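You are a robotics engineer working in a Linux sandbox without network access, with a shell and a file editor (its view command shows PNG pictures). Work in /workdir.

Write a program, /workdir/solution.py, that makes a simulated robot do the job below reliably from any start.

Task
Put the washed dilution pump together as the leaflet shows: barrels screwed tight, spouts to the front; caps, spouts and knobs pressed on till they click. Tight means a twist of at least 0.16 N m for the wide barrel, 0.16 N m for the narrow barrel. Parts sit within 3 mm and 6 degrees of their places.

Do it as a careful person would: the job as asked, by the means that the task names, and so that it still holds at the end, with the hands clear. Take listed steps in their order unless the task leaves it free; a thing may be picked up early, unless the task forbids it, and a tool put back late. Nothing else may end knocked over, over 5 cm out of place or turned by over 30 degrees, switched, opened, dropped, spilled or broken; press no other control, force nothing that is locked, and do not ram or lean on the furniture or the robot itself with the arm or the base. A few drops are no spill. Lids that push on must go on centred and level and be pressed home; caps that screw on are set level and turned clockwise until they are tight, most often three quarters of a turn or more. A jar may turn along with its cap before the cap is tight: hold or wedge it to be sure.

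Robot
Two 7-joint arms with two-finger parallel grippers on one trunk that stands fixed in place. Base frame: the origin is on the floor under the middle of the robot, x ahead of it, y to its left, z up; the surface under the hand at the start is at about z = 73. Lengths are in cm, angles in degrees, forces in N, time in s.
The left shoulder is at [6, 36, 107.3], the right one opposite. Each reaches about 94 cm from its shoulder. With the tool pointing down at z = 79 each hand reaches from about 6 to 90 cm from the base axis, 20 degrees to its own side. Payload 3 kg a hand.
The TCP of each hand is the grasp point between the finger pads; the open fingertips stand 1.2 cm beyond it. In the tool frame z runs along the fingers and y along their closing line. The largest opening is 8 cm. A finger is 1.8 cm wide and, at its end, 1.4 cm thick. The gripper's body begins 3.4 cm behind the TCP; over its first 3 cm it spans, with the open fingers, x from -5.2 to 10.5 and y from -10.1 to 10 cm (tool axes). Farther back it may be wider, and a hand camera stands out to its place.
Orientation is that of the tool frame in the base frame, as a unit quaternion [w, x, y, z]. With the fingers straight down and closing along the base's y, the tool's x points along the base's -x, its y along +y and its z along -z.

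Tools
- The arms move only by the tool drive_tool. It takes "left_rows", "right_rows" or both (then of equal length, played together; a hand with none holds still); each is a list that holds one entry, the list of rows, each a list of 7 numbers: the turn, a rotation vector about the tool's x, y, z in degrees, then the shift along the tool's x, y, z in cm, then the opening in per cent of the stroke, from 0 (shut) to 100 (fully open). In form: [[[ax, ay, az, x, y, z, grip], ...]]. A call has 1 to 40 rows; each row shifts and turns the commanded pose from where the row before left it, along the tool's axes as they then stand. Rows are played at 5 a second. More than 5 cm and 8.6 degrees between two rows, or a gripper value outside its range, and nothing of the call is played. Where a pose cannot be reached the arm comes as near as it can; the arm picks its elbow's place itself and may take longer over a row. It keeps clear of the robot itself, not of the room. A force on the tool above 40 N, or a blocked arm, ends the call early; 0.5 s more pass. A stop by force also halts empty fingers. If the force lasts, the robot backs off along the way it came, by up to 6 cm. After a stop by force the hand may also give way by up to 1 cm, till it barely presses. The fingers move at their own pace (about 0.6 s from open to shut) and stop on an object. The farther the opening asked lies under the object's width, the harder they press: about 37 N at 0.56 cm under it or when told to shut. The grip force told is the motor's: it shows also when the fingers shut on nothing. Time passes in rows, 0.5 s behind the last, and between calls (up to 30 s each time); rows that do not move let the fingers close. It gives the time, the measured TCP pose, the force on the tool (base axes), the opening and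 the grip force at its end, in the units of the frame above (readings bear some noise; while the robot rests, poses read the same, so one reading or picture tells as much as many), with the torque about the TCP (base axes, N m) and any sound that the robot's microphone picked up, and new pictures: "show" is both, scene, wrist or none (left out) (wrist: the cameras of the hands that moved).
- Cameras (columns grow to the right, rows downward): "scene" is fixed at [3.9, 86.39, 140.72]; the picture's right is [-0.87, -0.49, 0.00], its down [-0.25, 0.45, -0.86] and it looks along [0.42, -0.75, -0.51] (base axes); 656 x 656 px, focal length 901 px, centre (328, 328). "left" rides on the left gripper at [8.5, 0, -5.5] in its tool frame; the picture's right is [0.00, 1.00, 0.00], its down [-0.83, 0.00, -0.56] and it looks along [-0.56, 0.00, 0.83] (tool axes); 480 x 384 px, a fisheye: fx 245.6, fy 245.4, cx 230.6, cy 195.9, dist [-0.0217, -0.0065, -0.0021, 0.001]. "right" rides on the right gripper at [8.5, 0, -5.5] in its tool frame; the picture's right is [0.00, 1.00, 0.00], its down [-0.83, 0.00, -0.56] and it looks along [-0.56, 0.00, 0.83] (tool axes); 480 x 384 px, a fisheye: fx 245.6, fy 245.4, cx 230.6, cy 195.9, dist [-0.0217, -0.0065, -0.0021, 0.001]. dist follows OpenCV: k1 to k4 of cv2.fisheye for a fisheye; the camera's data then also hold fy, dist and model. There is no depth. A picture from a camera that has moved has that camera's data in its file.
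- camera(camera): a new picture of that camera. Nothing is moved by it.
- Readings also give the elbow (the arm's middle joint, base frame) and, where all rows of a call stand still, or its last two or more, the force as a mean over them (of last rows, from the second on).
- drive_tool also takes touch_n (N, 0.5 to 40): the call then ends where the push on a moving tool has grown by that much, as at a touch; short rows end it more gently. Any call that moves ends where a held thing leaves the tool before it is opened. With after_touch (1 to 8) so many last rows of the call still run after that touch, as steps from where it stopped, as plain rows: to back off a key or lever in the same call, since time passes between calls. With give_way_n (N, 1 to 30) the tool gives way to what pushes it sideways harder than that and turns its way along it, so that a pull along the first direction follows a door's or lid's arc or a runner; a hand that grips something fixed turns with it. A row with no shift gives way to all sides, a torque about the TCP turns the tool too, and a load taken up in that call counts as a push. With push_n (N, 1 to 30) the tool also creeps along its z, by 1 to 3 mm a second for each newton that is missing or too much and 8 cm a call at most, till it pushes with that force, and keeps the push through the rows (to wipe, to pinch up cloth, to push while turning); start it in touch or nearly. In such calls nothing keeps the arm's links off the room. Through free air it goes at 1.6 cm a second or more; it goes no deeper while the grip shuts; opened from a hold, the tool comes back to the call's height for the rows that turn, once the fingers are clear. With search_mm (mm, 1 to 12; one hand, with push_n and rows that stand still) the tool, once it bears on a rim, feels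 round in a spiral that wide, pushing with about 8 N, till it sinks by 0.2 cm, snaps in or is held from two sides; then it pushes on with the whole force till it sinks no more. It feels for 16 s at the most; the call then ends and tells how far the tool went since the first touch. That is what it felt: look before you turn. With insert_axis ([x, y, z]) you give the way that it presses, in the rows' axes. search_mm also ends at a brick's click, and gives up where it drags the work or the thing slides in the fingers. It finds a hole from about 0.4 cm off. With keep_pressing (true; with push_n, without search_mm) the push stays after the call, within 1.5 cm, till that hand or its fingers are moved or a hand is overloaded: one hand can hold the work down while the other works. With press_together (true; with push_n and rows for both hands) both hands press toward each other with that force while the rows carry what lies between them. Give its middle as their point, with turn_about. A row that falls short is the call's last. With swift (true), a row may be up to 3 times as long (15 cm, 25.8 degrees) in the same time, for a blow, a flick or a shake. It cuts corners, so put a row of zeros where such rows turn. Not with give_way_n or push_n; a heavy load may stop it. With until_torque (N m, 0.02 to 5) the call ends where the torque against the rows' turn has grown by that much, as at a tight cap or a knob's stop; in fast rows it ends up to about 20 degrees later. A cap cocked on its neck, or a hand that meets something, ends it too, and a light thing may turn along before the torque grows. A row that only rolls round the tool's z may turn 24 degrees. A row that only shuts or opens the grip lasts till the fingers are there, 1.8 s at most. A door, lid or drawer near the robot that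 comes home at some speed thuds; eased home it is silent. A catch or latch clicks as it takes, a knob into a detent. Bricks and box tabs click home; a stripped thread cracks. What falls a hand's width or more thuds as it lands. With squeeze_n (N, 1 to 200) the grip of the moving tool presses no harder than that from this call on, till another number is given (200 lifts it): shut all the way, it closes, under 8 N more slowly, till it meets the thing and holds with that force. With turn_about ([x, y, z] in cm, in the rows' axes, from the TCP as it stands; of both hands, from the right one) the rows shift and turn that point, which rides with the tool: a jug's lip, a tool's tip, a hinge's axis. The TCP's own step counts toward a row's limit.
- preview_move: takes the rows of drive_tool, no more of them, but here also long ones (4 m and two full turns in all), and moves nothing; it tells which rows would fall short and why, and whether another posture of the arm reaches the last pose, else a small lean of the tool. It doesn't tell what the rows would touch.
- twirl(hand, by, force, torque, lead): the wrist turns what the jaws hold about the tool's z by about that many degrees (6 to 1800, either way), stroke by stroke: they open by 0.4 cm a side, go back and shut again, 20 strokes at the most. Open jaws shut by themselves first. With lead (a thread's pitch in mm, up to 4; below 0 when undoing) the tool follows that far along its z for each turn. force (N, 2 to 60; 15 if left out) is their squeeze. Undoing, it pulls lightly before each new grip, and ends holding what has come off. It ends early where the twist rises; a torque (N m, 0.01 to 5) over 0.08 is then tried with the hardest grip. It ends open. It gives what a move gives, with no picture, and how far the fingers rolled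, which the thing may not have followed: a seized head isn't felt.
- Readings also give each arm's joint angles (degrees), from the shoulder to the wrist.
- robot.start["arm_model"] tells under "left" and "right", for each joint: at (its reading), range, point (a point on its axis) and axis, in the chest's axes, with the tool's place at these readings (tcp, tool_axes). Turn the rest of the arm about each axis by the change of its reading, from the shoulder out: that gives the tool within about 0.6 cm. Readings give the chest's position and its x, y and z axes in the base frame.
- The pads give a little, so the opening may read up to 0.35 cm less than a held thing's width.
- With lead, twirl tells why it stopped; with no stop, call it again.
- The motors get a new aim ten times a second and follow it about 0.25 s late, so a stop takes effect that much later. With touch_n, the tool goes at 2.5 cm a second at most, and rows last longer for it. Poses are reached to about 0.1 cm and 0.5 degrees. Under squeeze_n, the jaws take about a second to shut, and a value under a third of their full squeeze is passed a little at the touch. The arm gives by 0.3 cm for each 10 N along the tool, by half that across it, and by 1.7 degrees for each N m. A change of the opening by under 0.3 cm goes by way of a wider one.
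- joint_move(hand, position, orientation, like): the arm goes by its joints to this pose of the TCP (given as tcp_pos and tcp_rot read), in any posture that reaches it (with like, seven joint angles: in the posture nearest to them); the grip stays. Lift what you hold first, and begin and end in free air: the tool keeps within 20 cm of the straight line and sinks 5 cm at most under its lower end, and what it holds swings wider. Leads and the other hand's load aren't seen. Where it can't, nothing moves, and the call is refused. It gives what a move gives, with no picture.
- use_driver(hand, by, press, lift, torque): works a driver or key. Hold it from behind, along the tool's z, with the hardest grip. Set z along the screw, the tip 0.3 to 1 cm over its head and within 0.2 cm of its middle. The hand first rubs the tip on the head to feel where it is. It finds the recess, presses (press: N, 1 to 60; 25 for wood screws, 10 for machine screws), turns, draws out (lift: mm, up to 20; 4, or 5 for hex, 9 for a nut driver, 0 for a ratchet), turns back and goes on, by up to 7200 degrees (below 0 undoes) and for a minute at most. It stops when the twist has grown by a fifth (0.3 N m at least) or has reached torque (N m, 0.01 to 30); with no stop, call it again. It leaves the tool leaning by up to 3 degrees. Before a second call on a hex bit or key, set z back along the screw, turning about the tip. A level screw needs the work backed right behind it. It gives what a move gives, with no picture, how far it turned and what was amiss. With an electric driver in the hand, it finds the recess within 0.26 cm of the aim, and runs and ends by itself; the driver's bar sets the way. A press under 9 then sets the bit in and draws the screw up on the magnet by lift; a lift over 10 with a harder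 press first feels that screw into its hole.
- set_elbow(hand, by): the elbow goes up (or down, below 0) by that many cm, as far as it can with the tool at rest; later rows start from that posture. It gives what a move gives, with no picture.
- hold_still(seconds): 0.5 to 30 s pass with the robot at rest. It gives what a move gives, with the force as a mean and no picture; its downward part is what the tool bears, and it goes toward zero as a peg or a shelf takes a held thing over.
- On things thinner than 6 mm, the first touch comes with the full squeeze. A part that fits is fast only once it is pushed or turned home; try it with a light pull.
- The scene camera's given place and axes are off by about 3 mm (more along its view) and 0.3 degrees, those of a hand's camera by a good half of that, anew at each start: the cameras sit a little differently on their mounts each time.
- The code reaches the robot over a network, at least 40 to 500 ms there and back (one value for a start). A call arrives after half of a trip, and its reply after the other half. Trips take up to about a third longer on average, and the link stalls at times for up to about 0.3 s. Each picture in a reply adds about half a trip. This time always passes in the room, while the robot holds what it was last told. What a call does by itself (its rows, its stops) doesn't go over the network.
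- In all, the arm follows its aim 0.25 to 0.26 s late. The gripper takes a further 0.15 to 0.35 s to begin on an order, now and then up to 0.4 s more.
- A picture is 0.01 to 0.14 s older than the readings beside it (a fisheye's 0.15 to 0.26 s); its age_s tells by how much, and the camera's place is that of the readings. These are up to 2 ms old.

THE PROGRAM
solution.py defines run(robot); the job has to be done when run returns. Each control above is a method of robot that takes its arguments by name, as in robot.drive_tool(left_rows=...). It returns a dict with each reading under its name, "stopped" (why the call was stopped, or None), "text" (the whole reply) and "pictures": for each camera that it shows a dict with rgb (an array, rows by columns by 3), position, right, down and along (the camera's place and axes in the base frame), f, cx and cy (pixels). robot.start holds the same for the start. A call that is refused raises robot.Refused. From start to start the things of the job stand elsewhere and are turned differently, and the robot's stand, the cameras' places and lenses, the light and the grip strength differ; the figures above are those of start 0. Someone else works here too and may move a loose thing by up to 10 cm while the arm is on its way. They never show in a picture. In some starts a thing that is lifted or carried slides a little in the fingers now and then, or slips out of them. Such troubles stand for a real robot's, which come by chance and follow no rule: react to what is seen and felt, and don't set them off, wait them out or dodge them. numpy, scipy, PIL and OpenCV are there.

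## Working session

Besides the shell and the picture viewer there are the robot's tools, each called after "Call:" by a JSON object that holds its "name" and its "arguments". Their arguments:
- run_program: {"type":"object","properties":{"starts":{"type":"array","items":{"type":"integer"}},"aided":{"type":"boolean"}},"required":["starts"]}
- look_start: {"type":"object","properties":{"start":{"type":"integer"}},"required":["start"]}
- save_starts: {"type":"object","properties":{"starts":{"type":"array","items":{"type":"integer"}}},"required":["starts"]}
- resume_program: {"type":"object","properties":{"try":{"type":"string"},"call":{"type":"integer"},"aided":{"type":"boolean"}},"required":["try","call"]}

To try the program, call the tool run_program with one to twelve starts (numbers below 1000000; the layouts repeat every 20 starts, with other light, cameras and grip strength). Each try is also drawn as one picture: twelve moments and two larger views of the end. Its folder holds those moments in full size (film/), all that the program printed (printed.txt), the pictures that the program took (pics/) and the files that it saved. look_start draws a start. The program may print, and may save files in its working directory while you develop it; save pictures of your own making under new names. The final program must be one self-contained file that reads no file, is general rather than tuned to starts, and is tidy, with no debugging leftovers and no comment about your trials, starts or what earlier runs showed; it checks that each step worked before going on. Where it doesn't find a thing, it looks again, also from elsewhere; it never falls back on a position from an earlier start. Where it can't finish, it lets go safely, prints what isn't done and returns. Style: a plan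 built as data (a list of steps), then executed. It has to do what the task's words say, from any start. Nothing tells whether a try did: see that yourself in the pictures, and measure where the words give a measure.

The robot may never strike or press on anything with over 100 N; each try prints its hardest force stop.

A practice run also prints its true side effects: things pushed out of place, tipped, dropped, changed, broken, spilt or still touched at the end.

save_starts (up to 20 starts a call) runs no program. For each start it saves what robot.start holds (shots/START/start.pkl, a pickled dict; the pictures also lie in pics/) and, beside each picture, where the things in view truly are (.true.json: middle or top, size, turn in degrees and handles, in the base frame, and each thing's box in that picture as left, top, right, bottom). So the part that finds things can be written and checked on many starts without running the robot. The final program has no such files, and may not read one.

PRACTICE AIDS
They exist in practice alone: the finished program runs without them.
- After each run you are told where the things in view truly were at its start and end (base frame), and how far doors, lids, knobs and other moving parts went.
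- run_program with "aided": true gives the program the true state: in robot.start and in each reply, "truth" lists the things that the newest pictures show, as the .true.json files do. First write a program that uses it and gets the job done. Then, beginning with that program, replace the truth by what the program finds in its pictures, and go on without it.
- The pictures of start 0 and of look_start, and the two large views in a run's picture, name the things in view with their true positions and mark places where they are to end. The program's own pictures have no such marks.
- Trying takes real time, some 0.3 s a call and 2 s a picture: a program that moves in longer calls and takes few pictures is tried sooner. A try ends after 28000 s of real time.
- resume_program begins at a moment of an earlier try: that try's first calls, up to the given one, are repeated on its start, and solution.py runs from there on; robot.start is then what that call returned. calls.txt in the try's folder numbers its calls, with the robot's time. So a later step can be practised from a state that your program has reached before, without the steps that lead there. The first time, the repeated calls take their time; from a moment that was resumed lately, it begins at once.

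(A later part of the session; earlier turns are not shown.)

```bash
cd /workdir; ls; wc -l src/*; cat src/e_parts*
```

```text
__pycache__
dev
end.py
final.py
mc.py
mont.py
mount0.pkl
o1.txt
o2.txt
pics
runs
shots
solution.py
src
start0
t.py
t2.py
t3.py
tb.py
tb2.py
tb3.py
td.py
te.py
tf.py
tg.py
th.py
tk.py
tk2.py
tn.py
tr.py
ts.py
tv.py
v
   121 src/a_geometry.py
   265 src/b_shapes.py
   224 src/c_vision.py
   288 src/d_finding.py
   226 src/e_parts.py
   202 src/f_robot.py
   321 src/g_world.py
   332 src/h_planning.py
   442 src/i_skills.py
    71 src/j_plan.py
  2492 total

# ----------------------------------------------------------------------------- the parts

TABLE = 73.0
WIDEST = 7.8
ROUND = tuple(range(0, 360, 15))
DOWN = np.diag([-1.0, 1.0, -1.0])
FROM_ABOVE = (0, 15, -15, 30, -30, 45, -45, 60, -60)
FROM_BELOW = (75, -75, 90, -90, 105, -105, 120, -120, 135, -135, 150, -150, 165, -165, 180)


@dataclass(eq=False)
class Grip:
    """A way to hold a part: the tool's pose in the part's frame, the width there, and the line that the pads meet."""
    tool: np.ndarray
    width: float
    line: np.ndarray
    cost: float
    spins: tuple = ()       # the part's turns about its z that it serves, if not all those of its kind

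    @property
    def opening(self):
        return min(self.width + 1.3, WIDEST)


def grips(width, low, high, height, pitches=FROM_ABOVE, cost=0.0, sides=(0,), x=0.0):
    line = np.linspace((x, 0, low), (x, 0, high), 7)
    return [Grip(pose_of((x, 0, height), turn(Z, side) @ DOWN @ turn(Y, pitch)), width, line, cost + min(abs(pitch), 90) / 15)
            for side in sides for pitch in pitches]


def pinches(shape, pose):
    """Grips with a level closing line, from any side, on a part that lies so: good enough to fetch it into the open."""
    points = carry(pose, np.concatenate([carry(piece.at, piece.skin(0.25)) for piece in shape.pieces]))
    centre = points[length(points - points.mean(0)).argmin()] if shape.reach > 3.5 else points.mean(0)
    found = []
    for yaw in ROUND:
        upright = pose_of((*centre[:2], max(centre[2], points[:, 2].min() + 1.3)), turn(Z, yaw) @ DOWN)
        local = carry(inverse(upright), points)
        local = local[(np.abs(local[:, 0]) < 0.9) & (np.abs(local[:, 2] - 0.2) < 0.95)]
        if len(local):
            a, b = (local[np.abs(local[:, 1] - side) < 0.06].mean(0) for side in (local[:, 1].min(), local[:, 1].max()))
            if angle_between(b - a, Y) < 25:
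                contact = inverse(pose) @ upright @ pose_of((a + b) / 2)
                found += [Grip(contact @ pose_of(rot=turn(Y, pitch)), np.ptp(local[:, 1]), contact[None, :3, 3], 6 + abs(pitch) / 15, (0,))
                          for pitch in (0, 15, -15, 30, 45)]
    return found


@dataclass(eq=False)
class Kind:
    """What is known of a kind of part. Its frame stands on its foot, with z up as it sits in the pump."""
    name: str
    shape: Shape
    mark: tuple             # paint, radius and height of the patch by which it is spotted
    grips: list
    lies: tuple = ()        # rotation vectors of the ways it can come to rest, other than upright
    spins: tuple = ROUND    # turns about its z that make no difference to it

    @property
    def is_ball(self):
        return isinstance(self.shape.pieces[0], Ball)

    @property
    def is_stubby(self):
        """Small and round, with a hole in one end only."""
        return self.shape.reach < 1.7 and not self.is_ball

    @property
    def is_long(self):
        return self.shape.height > 5

    def resting(self, rot, place):
        """Its pose when it rests, turned so, with its patch over a place on the floor."""
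        below = (rot @ (self.mark[2] * Z)) * (1, 1, 0) + (self.shape.skin @ rot[2]).min() * Z
        return pose_of(place - below, rot)

    def attitudes(self, lie):
        rot = turn(lie)
        if self.spins == ROUND and abs(rot[2, 2]) > 0.999:
            return rot[None]
        return turn(Z, np.arange(0, 360, 30 if self.shape.reach < 3.5 else 12)) @ rot

    def clues(self):
        """Patches by which it is spotted however it lies: their paint, their radius, and its poses about each."""
        paint, radius, height = self.mark
        if self.shape is SPOUT:
            return [(paint, radius, spread(any_turn(14, range(0, 360, 18)), [height * Z])),
                    ("white", 0.3, spread(all_yaws(turn(self.lies), 10), [(0, 0, 4), *SPOUT_BENDS[1:5], (2.1, 0, 6.3), *SPOUT_BENDS[5:7]]))]
        if self.shape is BAR:
            rots = [turn(Y, pitch) @ turn(X, roll) for roll in (0, 30, 55, 90, -55, -30) for pitch in (0, 9, -9)]
            return [(paint, radius, spread(all_yaws(rots, 4), [(4.5, 0, height)])),
                    (paint, 0.9, spread(all_yaws(rots[::3], 5), grid(np.arange(0.6, 7, 1.2), [0], [0.4])))]
        poses = spread(any_turn(7 if self.is_long else 18), [height * Z])
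        if radius > 1.1:
            offsets = grid(*[0.6 * np.arange(-4, 5)] * 2, [0])
            rots = np.concatenate([self.attitudes(lie)[::1 if lie[1] > 30 else 3] for lie in (0 * Z, *self.lies)])
            aside = pose_of(offsets[length(offsets) < radius + 0.3])[:, None] @ spread(rots, [height * Z])
            poses = np.concatenate([poses, aside.reshape(-1, 4, 4)])
        return [(paint, radius, poses)]

    def squared(self, pose):
        """The same pose, as far as the part's symmetry allows with z up and with its y axis level."""
        if self.shape is BAR and tilt_of(pose) > 90:
            return pose @ pose_of(BAR.height * Z, turn(X, 180))
        if self.is_ball:
            return pose_of(carry(pose, self.shape.middle) - self.shape.middle)
        if self.spins != ROUND:
            return pose
        return pose_of(pose[:3, 3], turn(Z, heading(pose[:3, 2])) @ turn(Y, tilt_of(pose)))

    def topples_to(self, tilt):
        """The tilt at which it comes to rest when it is let go at this tilt."""
        heights = -self.shape.lowest(pose_of(rot=turn(Y, np.arange(0, 181, 2))) @ pose_of(-self.shape.skin.mean(0)))
        index = round(min(tilt, 180) / 2)
        while True:
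            first = max(index - 2, 0)
            lowest = first + heights[first:index + 3].argmin()
            if lowest == index:
                return 2 * index
            index = lowest

    def proof(self, pose, views):
        """How well the pictures bear out that such a part is there."""
        score = match(self.shape, pose, views, 0.2 if self.shape is BAR else 0.6)
        if self.is_ball:
            score += 0.7 * np.median([shine(view, self.shape, pose) for view in views]) - 0.55
        return score

    def doubt(self, pose, views):
        """A cost for a standing plunger whose rod shows no darker than its disc: a clear bottle with a tube has that outline too."""
        paint, radius, height = self.mark
        if paint != "white" or tilt_of(pose) > 30 or pose[2, 3] > TABLE + 3:
            return 0.0
        disc, stem = 0.7 * radius * bearing(np.array(ROUND)) + height * Z, np.outer(np.arange(2, 7.5, 0.25), Z)
        light = np.array([[np.median(sample(view.paint(paint), view.project(carry(pose, points)))) for view in views]
                          for points in (disc, stem)])
        return 0.2 * ramp(np.mean(light[0] - light[1]), 0.35, 0.05)


def tipped(*degrees):
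    return tuple(angle * Y for angle in degrees)


def ball_kind(name, radius):
    return Kind(name, Shape([Ball(radius)], pitch=radius / 6), ("glint", 0.3, 1.7 * radius),
                grips(2 * radius, radius, radius, radius + 0.45))


def cage_kind(paint, skirt, flange, lies):
    return Kind(f"{paint} cage", cage_shape(skirt, flange, paint), (paint, flange, 1.5),
                grips(1.2, 1.6, 2.7, 3.05) + grips(2 * flange, 1.2, 1.5, 1.75, FROM_ABOVE + FROM_BELOW[:4], cost=3)
                + grips(2 * flange, 1.2, 1.5, 1.35, FROM_BELOW, cost=3), lies)


def barrel_kind(name, paint, collar, radius):
    return Kind(name, barrel_shape(collar, radius, paint), (paint, min(collar, 2.0), 1.3),
                grips(2 * radius, 5.5, 8.5, 7.5) + grips(2 * collar, 0, 1.7, 0.85, FROM_BELOW), tipped(18, 92, 180))


def plunger_kind(name, radius, lying):
    return Kind(name, plunger_shape(radius), ("white", radius, 1.4),
                grips(0.9, 5.5, 7.5, 7.35, FROM_ABOVE + FROM_BELOW[:4])
                + grips(0.9, 2.5, 4.0, 3.2, FROM_BELOW[:8]), tipped(18, lying))


def cap_kind(paint, radius):
    return Kind(f"{paint} cap", cap_shape(radius, paint), (paint, radius, 1.0),
                grips(2 * radius, 0, 1.3, 1.3) + grips(2 * radius, 0, 1.3, 0.65, FROM_BELOW), tipped(18, 90, 180))


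def spout_grips():
    """At the bend; else by the nut from the side, or on the level stretch with the hand rolled about it."""
    level = np.linspace((1.5, 0, 6.3), (2.7, 0, 6.3), 3)
    rolled = [Grip(pose_of((2.1, 0, 6.3), turn(X, roll) @ turn(Z, side) @ DOWN @ turn(Y, pitch)), 0.5, level, 6 + abs(roll) / 15)
              for side in (0, 180) for roll in (0, 20, -20, 35, -35, 50, -50) for pitch in (0, 20, -20, 40, -40)]
    return (grips(0.5, 4.2, 6.0, 5.9, FROM_ABOVE + (8, -8, 22, -22), sides=(0, 180), x=0.3) + rolled
            + grips(1.46, 1.15, 3.0, 2.7, (45, -45, 60, -60, 75, -75, 90, -90), cost=3, sides=(90, 270, 120, 240, 60, 300)))


def bar_grips():
    """Across it, best at its middle; failing that, with the hand rolled about it, or by the faces of one end."""
    square = [grip for x in range(-5, 6) for grip in grips(2.4, 0, 0.8, 1.0, FROM_ABOVE[:4], cost=0.8 * abs(x), x=x)]
    rolled = [replace(grip, tool=turned(grip.tool, turn(X, roll), 0.4 * Z), width=2.5, cost=grip.cost + 10)
              for grip in square[::4] for roll in (14, -14)]
    flat = [Grip(pose_of((x, 0, 0.4), turn(X, roll) @ DOWN @ turn(Y, pitch)) @ pose_of(-0.5 * Z), 0.8, np.array([(x, 0, 0.4)]), 8)
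            for x in (-6.2, 6.2) for roll in (90, -90) for pitch in FROM_ABOVE[:5]]
    return square + rolled + flat


LARGE_BALL, SMALL_BALL = ball_kind("large ball", 0.9), ball_kind("small ball", 0.6)
BLUE_CAGE = cage_kind("blue", 0.88, 1.55, tipped(18, 58, 128, 180))
ORANGE_CAGE = cage_kind("orange", 0.58, 1.05, tipped(68, 108, 180))
WIDE_BARREL = barrel_kind("wide barrel", "blue", 2.7, 2.42)
NARROW_BARREL = barrel_kind("narrow barrel", "orange", 1.8, 1.45)
WIDE_PLUNGER, NARROW_PLUNGER = plunger_kind("wide plunger", 2.0, 102), plunger_kind("narrow plunger", 1.15, 96)
BLUE_CAP, ORANGE_CAP = cap_kind("blue", 2.7), cap_kind("orange", 1.8)
SPOUT_KIND = Kind("spout", SPOUT, ("dark", 0.75, 2.0), spout_grips(), (90 * X, -90 * X), spins=(0,))
BAR_KIND = Kind("handle bar", BAR, ("dark", 0.4, 0.8), bar_grips(), spins=(0, 180))
KNOB_KIND = Kind("knob", KNOB, ("red", 1.0, 1.3), grips(2.1, 1.0, 1.7, 1.7, FROM_ABOVE + FROM_BELOW), tipped(83, 140, 180))


@dataclass(eq=False)
class Part:
    kind: Kind
    pose: np.ndarray = None         # None while it is held or lost
    last_seen: np.ndarray = None
    fitted: bool = False
    dropped: bool = False
    searches: int = 0
    misses: list = field(default_factory=list)      # tool poses from which it was not got

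    @property
    def middle(self):
        return carry(self.pose, self.kind.shape.middle)

    def set_pose(self, pose):
        self.pose = self.kind.squared(pose)
        self.last_seen = self.middle

    def unseen_end(self, views):
        """A stubby part's ends are told apart by the hole; gives the way its upper end faces, if no view looks at that."""
        end = self.pose[:3, 2] * np.sign(self.pose[2, 2])
        return end if self.kind.is_stubby and all(angle_between(view.eye - self.middle, end) > 55 for view in views) else None
```

```bash
cd /workdir; cat src/i_skills*
```

```text
# ----------------------------------------------------------------------------- doing the work

# For each look over the table: the cameras' x, the left one's y, the right one's y, the hands' turn and their lean.
SURVEY = ((34, 38, -8, 0, 15), (34, 14, -32, 0, 15), (56, 14, -32, 0, 15),
          (56, 38, -8, 0, 15), (78, 38, -8, 170, 25), (78, 14, -32, 170, 25))
SURVEY_HEIGHT = 105.0
TIGHT = 0.25                # N m, with a margin over what counts as tight
THREAD = 3.0                # mm a turn
ATTEMPTS = 15


class Fitter:
    """Carries out the steps of the plan, one hand at a time."""

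    def __init__(self, robot, plan):
        self.link = Link(robot)
        self.hands = self.link.hands
        self.world = World(plan)
        self.planner = Planner(self.world, self.hands)
        self.hold, self.overview, self.surveys = None, [], 0

    # ---- getting about

    def check(self, hand, reply, target=None):
        """Raises if the move lost the part, was stopped or fell short."""
        hold = self.hold
        if hold and hold.hand is hand and hand.opening < min(0.6 * hold.grip.width, hold.grip.width - 0.2):
            self.let_go()
            fall = self.world.over_floor(hold.part.kind.shape, hold.part.pose)
            self.world.put(hold.part, shifted(hold.part.pose, -fall * Z))
            hold.part.dropped, hold.part.misses = True, []
            self.withdraw(hand, 5)
            raise Trouble(f"the {hold.part.kind.name} slipped from the fingers")
        if target is not None and hand.off(target) > 1.0:
            self.planner.barred[hand].append(target[:3, 3])
            raise Trouble(f"the {hand.side} hand did not get there: {reply.get('stopped')}")

    def cross(self, hand, target):
        """Goes up, over and down."""
        way, joints, low = self.planner.crossing(hand, target, self.hold)
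        if hand.off(way[0]) > 0.5:
            self.check(hand, hand.go(way[0], pitch=3.0, rest=0))
        try:
            reply = hand.swing_to(way[-1], joints)
        except Trouble:
            reply = hand.go(*way[1:], pitch=3.0)
        self.check(hand, reply, way[-1])
        if hand.off(low) > 1.0:
            self.check(hand, hand.go(low, pitch=3.0, rest=1), low)
        if hand.off(target) > 1.0:
            self.check(hand, hand.feel(target), target)

    def move(self, hand, target):
        """Goes to the target directly or, if that way is shut, by way of the open space before the shoulder."""
        try:
            self.cross(hand, target)
        except NoWay:
            self.cross(hand, pose_of((50, -18 * hand.arm.hand, 100), DOWN))
            self.cross(hand, target)

    def park(self, hand):
        if not self.planner.is_parked(hand):
            self.move(hand, self.planner.parks[hand])

    def travel(self, hand, target):
        self.park(self.planner.other(hand))
        self.move(hand, target)

    def rise(self, hand, height):
        self.check(hand, hand.shift(height * Z, pitch=0.7))

    def withdraw(self, hand, height=1.0, **options):
        """Draws the open fingers back along their length, and goes up."""
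        back = backed(hand.pose)
        path = [hand.line(hand.pose, back, 0.7, eased=False), hand.line(back, shifted(back, height * Z), 1.2)]
        return self.link.drive({hand: np.concatenate(path)}, **options)

    # ---- looking

    def snap(self, hand):
        return self.link.views(hand.stay(show="wrist"))[0]

    def look(self, hands, target, distance, earlier=(), **options):
        hand, tool = self.planner.viewpoint(hands, target, distance, earlier, **options)
        self.travel(hand, tool)
        return self.snap(hand)

    def survey(self):
        """Looks over the whole table with both hands, from other places each time, and finds what is on it."""
        left, right = self.hands
        self.link.drive({hand: hand.path([shifted(hand.pose, max(0.1, SURVEY_HEIGHT - hand.pose[2, 3]) * Z)]) for hand in self.hands}, rest=0)
        offset = 5 * bearing(150 * self.surveys) * (self.surveys > 0)
        self.overview, self.surveys = [], self.surveys + 1
        for x, left_y, right_y, yaw, lean in SURVEY:
            paths = {}
            for hand, y, side in ((left, left_y, -1), (right, right_y, 1)):
                rot = turn(Z, side * yaw) @ DOWN @ turn(Y, lean)
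                paths[hand] = hand.path([pose_of((*((x, y, 0) + offset - rot @ LENS)[:2], SURVEY_HEIGHT), rot)])
            self.overview += self.link.views(self.link.drive(paths, show="wrist"))
        self.world.survey(self.overview)

    def park_both(self):
        for hand in sorted(self.hands, key=lambda hand: hand.arm.hand * hand.pose[1, 3]):
            self.park(hand)

    def stand_clear(self):
        for hand in sorted(self.hands, key=self.planner.is_parked):
            self.move(hand, pose_of((48, -24 * hand.arm.hand, 112), DOWN))

    def study_base(self, hands, count):
        """Takes close views of the base, for its place and for the cameras' mounts."""
        views = []
        for hand in hands:
            own = []
            for _ in range(count):
                own.append(self.look([hand], carry(self.world.base, 5 * Z), 21, own))
            views += own
        return views

    def locate(self, part):
        """Looks closely at the place where the part was last seen, and round it, till it shows clearly or twice alike."""
        views, guess, end, before = [], part.pose, None, None
        for distance in (28, 26, 22, 20, 20) if part.dropped else (21, 19, 26, 20):
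            views = views[-2:] + [self.look(self.hands, part.last_seen, distance, views, without=[part], side=end)]
            score = len(views) > 1 and self.world.recognise(part, views, 18 if part.dropped else 13, guess)
            if score:
                sure = score > CLEAR or before is not None and length(part.middle - before) < 0.5
                guess, before, end = part.pose, part.middle, part.unseen_end(views) if end is None else None
                if sure and end is None and (max(length(view.eye - part.middle) for view in views[-2:]) < 27 or distance <= 20):
                    break
        if part.pose is None:
            self.world.forget(part)
            raise Trouble(f"the {part.kind.name} is not where it was")
        part.dropped = False
        return views

    def seek(self, part):
        """Picks the next likeliest place of a lost part: from the last look over the table, or from a new one."""
        part.searches += 1
        if not part.dropped and part.searches % 3:
            self.world.assign([part.kind], Sheet(*WORK_AREA), self.overview, 0.05 if part.kind.is_ball else 0.2)
        if part.last_seen is None:
            part.dropped = False
            self.park_both()
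            self.survey()
            self.park_both()
        if part.last_seen is None:
            self.world.mirages = []
            raise Trouble(f"the {part.kind.name} is nowhere to be seen")

    def has_slid(self, view):
        """Whether the view shows that the held part has slid down or swung in the fingers; if so, notes how it sits now."""
        hold, shape = self.hold, self.hold.part.kind.shape
        before, axes, pivot = view.tool @ hold.inside, view.tool[:3, :3], view.tool[:3, 3]
        slid = [shifted(turned(before, turn(axes[:, 1], angle), pivot), -drop * Z)
                for angle in (range(-24, 25, 4) if shape.reach > 3.5 else [0]) for drop in (0, 0.4, 0.8)]
        shifts = grid((-0.15, 0, 0.15), [0], np.linspace(-0.2, 0.2, 5)) @ axes.T
        poses = [fit(shape, pose, [view], (0.15, 0.03, 0.15, 0.7, 3, 0.7), axes, (3, 2, 1.5, 1.5), pivot=pivot)
                 for pose in [before] + [pose for _, pose in scan(shape, slid, shifts, [view])[:3]]]
        scores = [match(shape, pose, [view]) for pose in poses]
        pose = poses[np.argmax(scores)]
        if max(scores) < max(scores[0] + 0.18, 0.45) or length(carry(pose, shape.hull) - carry(before, shape.hull)).max() < 0.35:
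            return False
        hold.inside = inverse(view.tool) @ pose
        return True

    # ---- taking and putting

    def hover(self, hold):
        """Brings the open hand over the part and gives the view from there."""
        hand, back = hold.hand, backed(hold.tool)
        top = carry(hold.part.pose, hold.part.kind.shape.hull)[:, 2].max()
        hand.grip = 100 * hold.gape / STROKE
        self.travel(hand, shifted(back, max(0, top + TRAVEL_ROOM + 0.2 - fingers_shape(STROKE).lowest(back)) * Z))
        return self.link.views(hand.stay(2, show="wrist"))[0]

    def grasp(self, hold, tool, height=1.0):
        hand = hold.hand
        if not hand.go(backed(tool), tool, pitch=0.5, touch_n=4).get("stopped"):
            hand.settle(tool)
        if hand.off(tool) < 0.5:
            if hold.gape > hold.grip.opening + 0.5:
                hand.ease_to(hold.grip.width + 0.3)
            hand.open_to(0)
        if hand.off(tool) > 0.5 or not -0.45 < hand.opening - hold.grip.width < 0.3:
            hand.open_to(hold.gape)
            self.withdraw(hand, height)
            raise Trouble(f"the fingers did not get the {hold.part.kind.name}")
        hold.inside = shifted(hold.inside, (tool[:3, 3] - hand.pose[:3, 3]) @ tool[:3, :3] * (1, 0, 1))
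        self.hold, hold.part.pose = hold, None

    def take(self, hold, views):
        part, shape = hold.part, hold.part.kind.shape
        part.misses.append(hold.tool)
        view = self.hover(hold)
        pose = fit(shape, part.pose, views + [view], (0.3, 0.3, 0.3, 3, 3, 3), windows=(4, 3, 2, 1.5))
        if part.kind.proof(pose, [view]) < 0.15:
            part.misses.pop()
            raise Trouble(f"the {part.kind.name} has been moved")
        self.grasp(hold, shifted(hold.tool, (carry(pose, shape.middle) - part.middle) * (1, 1, 0)))
        self.rise(hold.hand, 3)

    def pass_on(self, step):
        """Gives the held part to the other hand, which grips it as the step needs."""
        giver, hand = self.hold, self.planner.other(self.hold.hand)
        takers = self.planner.takers(hand, giver.part, step)
        for _ in range(3):
            _, tool, taker = self.planner.relay(giver, takers)
            if taker is None:
                raise Trouble(f"the {step.kind.name} can't be passed on as it is held")
            self.travel(giver.hand, tool)
            views = [self.snap(giver.hand)]
            self.check(giver.hand, {})
            if not self.has_slid(views[0]):
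                break
        pose, hand.grip = giver.hand.pose @ giver.inside, 100 * taker.gape / STROKE
        self.cross(hand, backed(pose @ inverse(taker.inside), APART))
        try:
            views += self.link.views(hand.go(backed(pose @ inverse(taker.inside), 6), pitch=1.5, show="wrist"))
            pose = fit(step.kind.shape, pose, views, (0.15, 0.15, 0.15, 2, 2, 2), windows=(4, 3, 2, 1.5))
            self.grasp(taker, pose @ inverse(taker.inside), height=0)
            giver.hand.open_to(giver.grip.opening, rows=2)
        finally:
            empty = self.planner.other(self.hold.hand)
            empty.go(backed(empty.pose, 3), pitch=0.7, rest=0)
            empty.go(backed(empty.pose, APART - 3), pitch=2.0)
            self.check(self.hold.hand, {})

    def let_go(self):
        hold, self.hold = self.hold, None
        hold.hand.open_to(hold.grip.opening, rows=2)
        self.world.put(hold.part, hold.hand.pose @ hold.inside)

    def approach(self, goals, headroom):
        """Brings the held part over the best of some goals, checks it there by eye, and gives the tool's pose at the goal."""
        hold = self.hold
        for _ in range(3):
            _, goal = self.planner.placing(hold, *goals)
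            if goal is None:
                break
            self.travel(hold.hand, shifted(goal, (headroom + TRAVEL_ROOM + 0.3) * Z) @ inverse(hold.inside))
            view = self.snap(hold.hand)
            self.check(hold.hand, {})
            if not self.has_slid(view):
                return goal, view
        raise Trouble(f"the {hold.part.kind.name} can't be put there as it is held")

    def stand_down(self, or_back=False):
        """Puts the held part on a free spot of the table, as upright as the hold allows, or back where it was."""
        hold = self.hold
        origin = hold.tool @ hold.inside
        goals, costs, lean = self.planner.stands(hold.part.kind, origin)
        if or_back:
            goals, costs = np.concatenate([goals, origin[None]]), np.append(costs, 10)
        goal, _ = self.approach((goals, costs, lean), 0)
        self.check(hold.hand, hold.hand.feel(shifted(goal, -0.15 * Z) @ inverse(hold.inside), pitch=0.3, touch=3))
        self.leave()

    def leave(self):
        """Lets go of a part that is to be taken again."""
        hold = self.hold
        self.let_go()
        hold.part.misses = []
        self.withdraw(hold.hand, 2)

    def sink(self, step, tool):
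        """Lowers the part into its place, feeling for the way in wherever it is held up. Tells whether it is in."""
        hand = self.hold.hand
        above = shifted(tool, max(0, step.mouth + 0.4 - step.entry) * Z)
        if not hand.feel(above).get("stopped"):
            hand.settle(above)
        for _ in range(4):
            deepest = shifted(hand.pose, (tool[2, 3] - step.overtravel - hand.pose[2, 3]) * Z)
            reply = hand.feel(deepest, pitch=0.3, touch=3)
            self.check(hand, reply)
            left = hand.pose[2, 3] - tool[2, 3]
            if self.link.clicked or left < 0.45 and step.finish != "screw":
                return True
            self.check(hand, hand.push_down(8, rows=3, search_mm=4))
            sunk = left - (hand.pose[2, 3] - tool[2, 3])
            if left - sunk < 0.45 or sunk < 0.15:
                return self.link.clicked or -0.45 - step.play < left - sunk < 0.45
        return False

    def press(self, hand):
        """Presses the held part on till it clicks."""
        for force in (12, 20, 30):
            if not self.link.clicked:
                self.check(hand, hand.push_down(force))
        return self.link.clicked

    def insert(self, step):
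        hand, headroom = self.hold.hand, max(0, step.mouth - step.entry)
        for _ in range(3):
            base, (goal, view) = self.world.base, self.approach(self.planner.seats(step), headroom)
            if not self.world.follow_base([view]):
                self.refind_base(hand)
                base, (goal, view) = self.world.base, self.approach(self.planner.seats(step), headroom)
            tool = self.world.base @ inverse(base) @ goal @ inverse(self.hold.inside)
            self.link.clicked = False
            if self.sink(step, tool) and (step.finish != "click" or self.press(hand)):
                return
            self.rise(hand, max(0, tool[2, 3] + step.mouth - step.entry - hand.pose[2, 3]) + 1)
        raise Trouble(f"the {step.kind.name} would not go in")

    def refind_base(self, hand):
        views = []
        for _ in range(3):
            views.append(self.look([hand], carry(self.world.base, 5 * Z), 34, views))
        if not self.world.follow_base(views):
            self.world.find_base(views)

    def screw(self, step):
        hold, hand = self.hold, self.hold.hand
        barrel = self.world.base @ step.entered
        along = inverse(hand.pose) @ barrel
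        if length(along[:2, 3]) > 0.2 or tilt_of(along) < 178:
            self.let_go()
            hold.part.pose = barrel
            upright = [h for h in self.planner.holds(hold.part) if h.hand is hand and tilt_of(h.inside) > 179 and h.inside[2, 3] > 5]
            if not upright:
                raise Trouble(f"the {step.kind.name} can't be gripped from above")
            self.withdraw(hand)
            self.hover(upright[0])
            self.grasp(upright[0], upright[0].tool)
        hand.push_down(5, rows=3)
        self.hold, hold.part.pose, rolled = None, barrel, 0.0
        for _ in range(2):
            reply = self.link.call("twirl", hand=hand.side, by=1300, force=30, torque=TIGHT, lead=THREAD)
            rolled += float(reply.get("fingers rolled") or 0)
            hand.grip = 100 * hand.opening / STROKE
            if "rose to the torque" in reply["text"]:
                if rolled > 700:
                    return
                self.link.call("twirl", hand=hand.side, by=-rolled - 90, force=30, lead=-THREAD)
                hand.open_to(hold.grip.opening)
                break
        raise Trouble(f"the {step.kind.name} did not come tight")

    def inspect(self, step, part, hands):
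        """Whether close views show the part in its place. A ball shows only from straight above."""
        target, views = carry(self.world.base @ step.home, 2 * Z), []
        for distance in (16, 19) if step.kind.is_ball else (19, 19):
            views.append(self.look(hands, target, distance, views, without=[part], side=Z if step.kind.is_ball else None))
            self.world.follow_base(views[-1:])
            if self.world.seated(step, views[-1]):
                return True
        return False

    # ---- one step

    def make_room(self, part, views):
        """Moves a part that is in the way or, failing that, sweeps the hemmed-in part into the fingers and puts it in the open."""
        other = self.planner.blocker(part)
        if other is not None:
            views = self.locate(other)
            hold, _ = self.planner.choose(other, [None])
        else:
            hold, _ = self.planner.choose(part, [None], sweeps=(1, -1) if part.kind.shape.reach < 3 else ())
        if hold is None:
            part.misses = []
            raise Trouble(f"there is no room to take the {part.kind.name}")
        self.take(hold, views)
        self.stand_down()

    def attempt(self, step, part):
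        """Brings the part into its place, or at least nearer to that. Tells whether it is there."""
        if part.last_seen is None:
            if step.kind.is_ball and part.dropped and self.inspect(step, part, self.hands):
                return True
            self.seek(part)
        views = self.locate(part)
        if step.finish == "rest" and self.world.is_home(step, part):
            return True
        hold, aim = self.planner.choose(part, [*step.ways, None])
        if hold is None:
            self.make_room(part, views)
            return False
        self.take(hold, views)
        if aim is None:
            self.stand_down()
            return False
        if aim.relayed:
            self.pass_on(step)
            aim = step
        self.insert(aim)
        if aim is not step:
            self.leave()
            return False
        hand = self.hold.hand
        if step.finish == "screw":
            self.screw(step)
        else:
            self.let_go()
        views = self.link.views(self.withdraw(hand, 5, show="wrist"))
        self.world.follow_base(views)
        if (step.kind.is_ball or not self.world.seated(step, views[0])) and not self.inspect(step, part, [hand]):
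            raise Trouble(f"the {part.kind.name} does not sit in its place")
        return True

    def free_hand(self):
        """Puts down what is held: in a good place if there is a way to one, else gently on what lies below."""
        try:
            if self.hold:
                self.stand_down(or_back=True)
        except FAULTS as trouble:
            print(f"  {trouble}")
        if self.hold:
            hand, self.hold.part.dropped = self.hold.hand, True
            hand.feel(shifted(hand.pose, (self.world.table - hand.pose[2, 3]) * Z), touch=3)
            self.leave()

    def carry_out(self, step):
        for _ in range(ATTEMPTS):
            loose = [part for part in self.world.parts if part.kind is step.kind and not part.fitted]
            part = min(loose, key=lambda part: (part.last_seen is None, len(part.misses)))
            if not self.planner.reaches(part, step):
                print(f"  neither hand reaches the place of the {step.kind.name}")
                break
            try:
                if self.attempt(step, part):
                    part.pose, part.fitted = self.world.base @ step.home, True
                    return True
            except FAULTS as trouble:
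                print(f"  {trouble}")
                self.free_hand()
                if len(part.misses) > 3:
                    self.world.forget(part)
        return False

    def prepare(self):
        for last in (False, False, True):
            try:
                self.survey()
                break
            except FAULTS:
                if last:
                    raise
        self.park_both()
        self.world.calibrate(self.overview + self.study_base(self.hands[::-1], 3))
```

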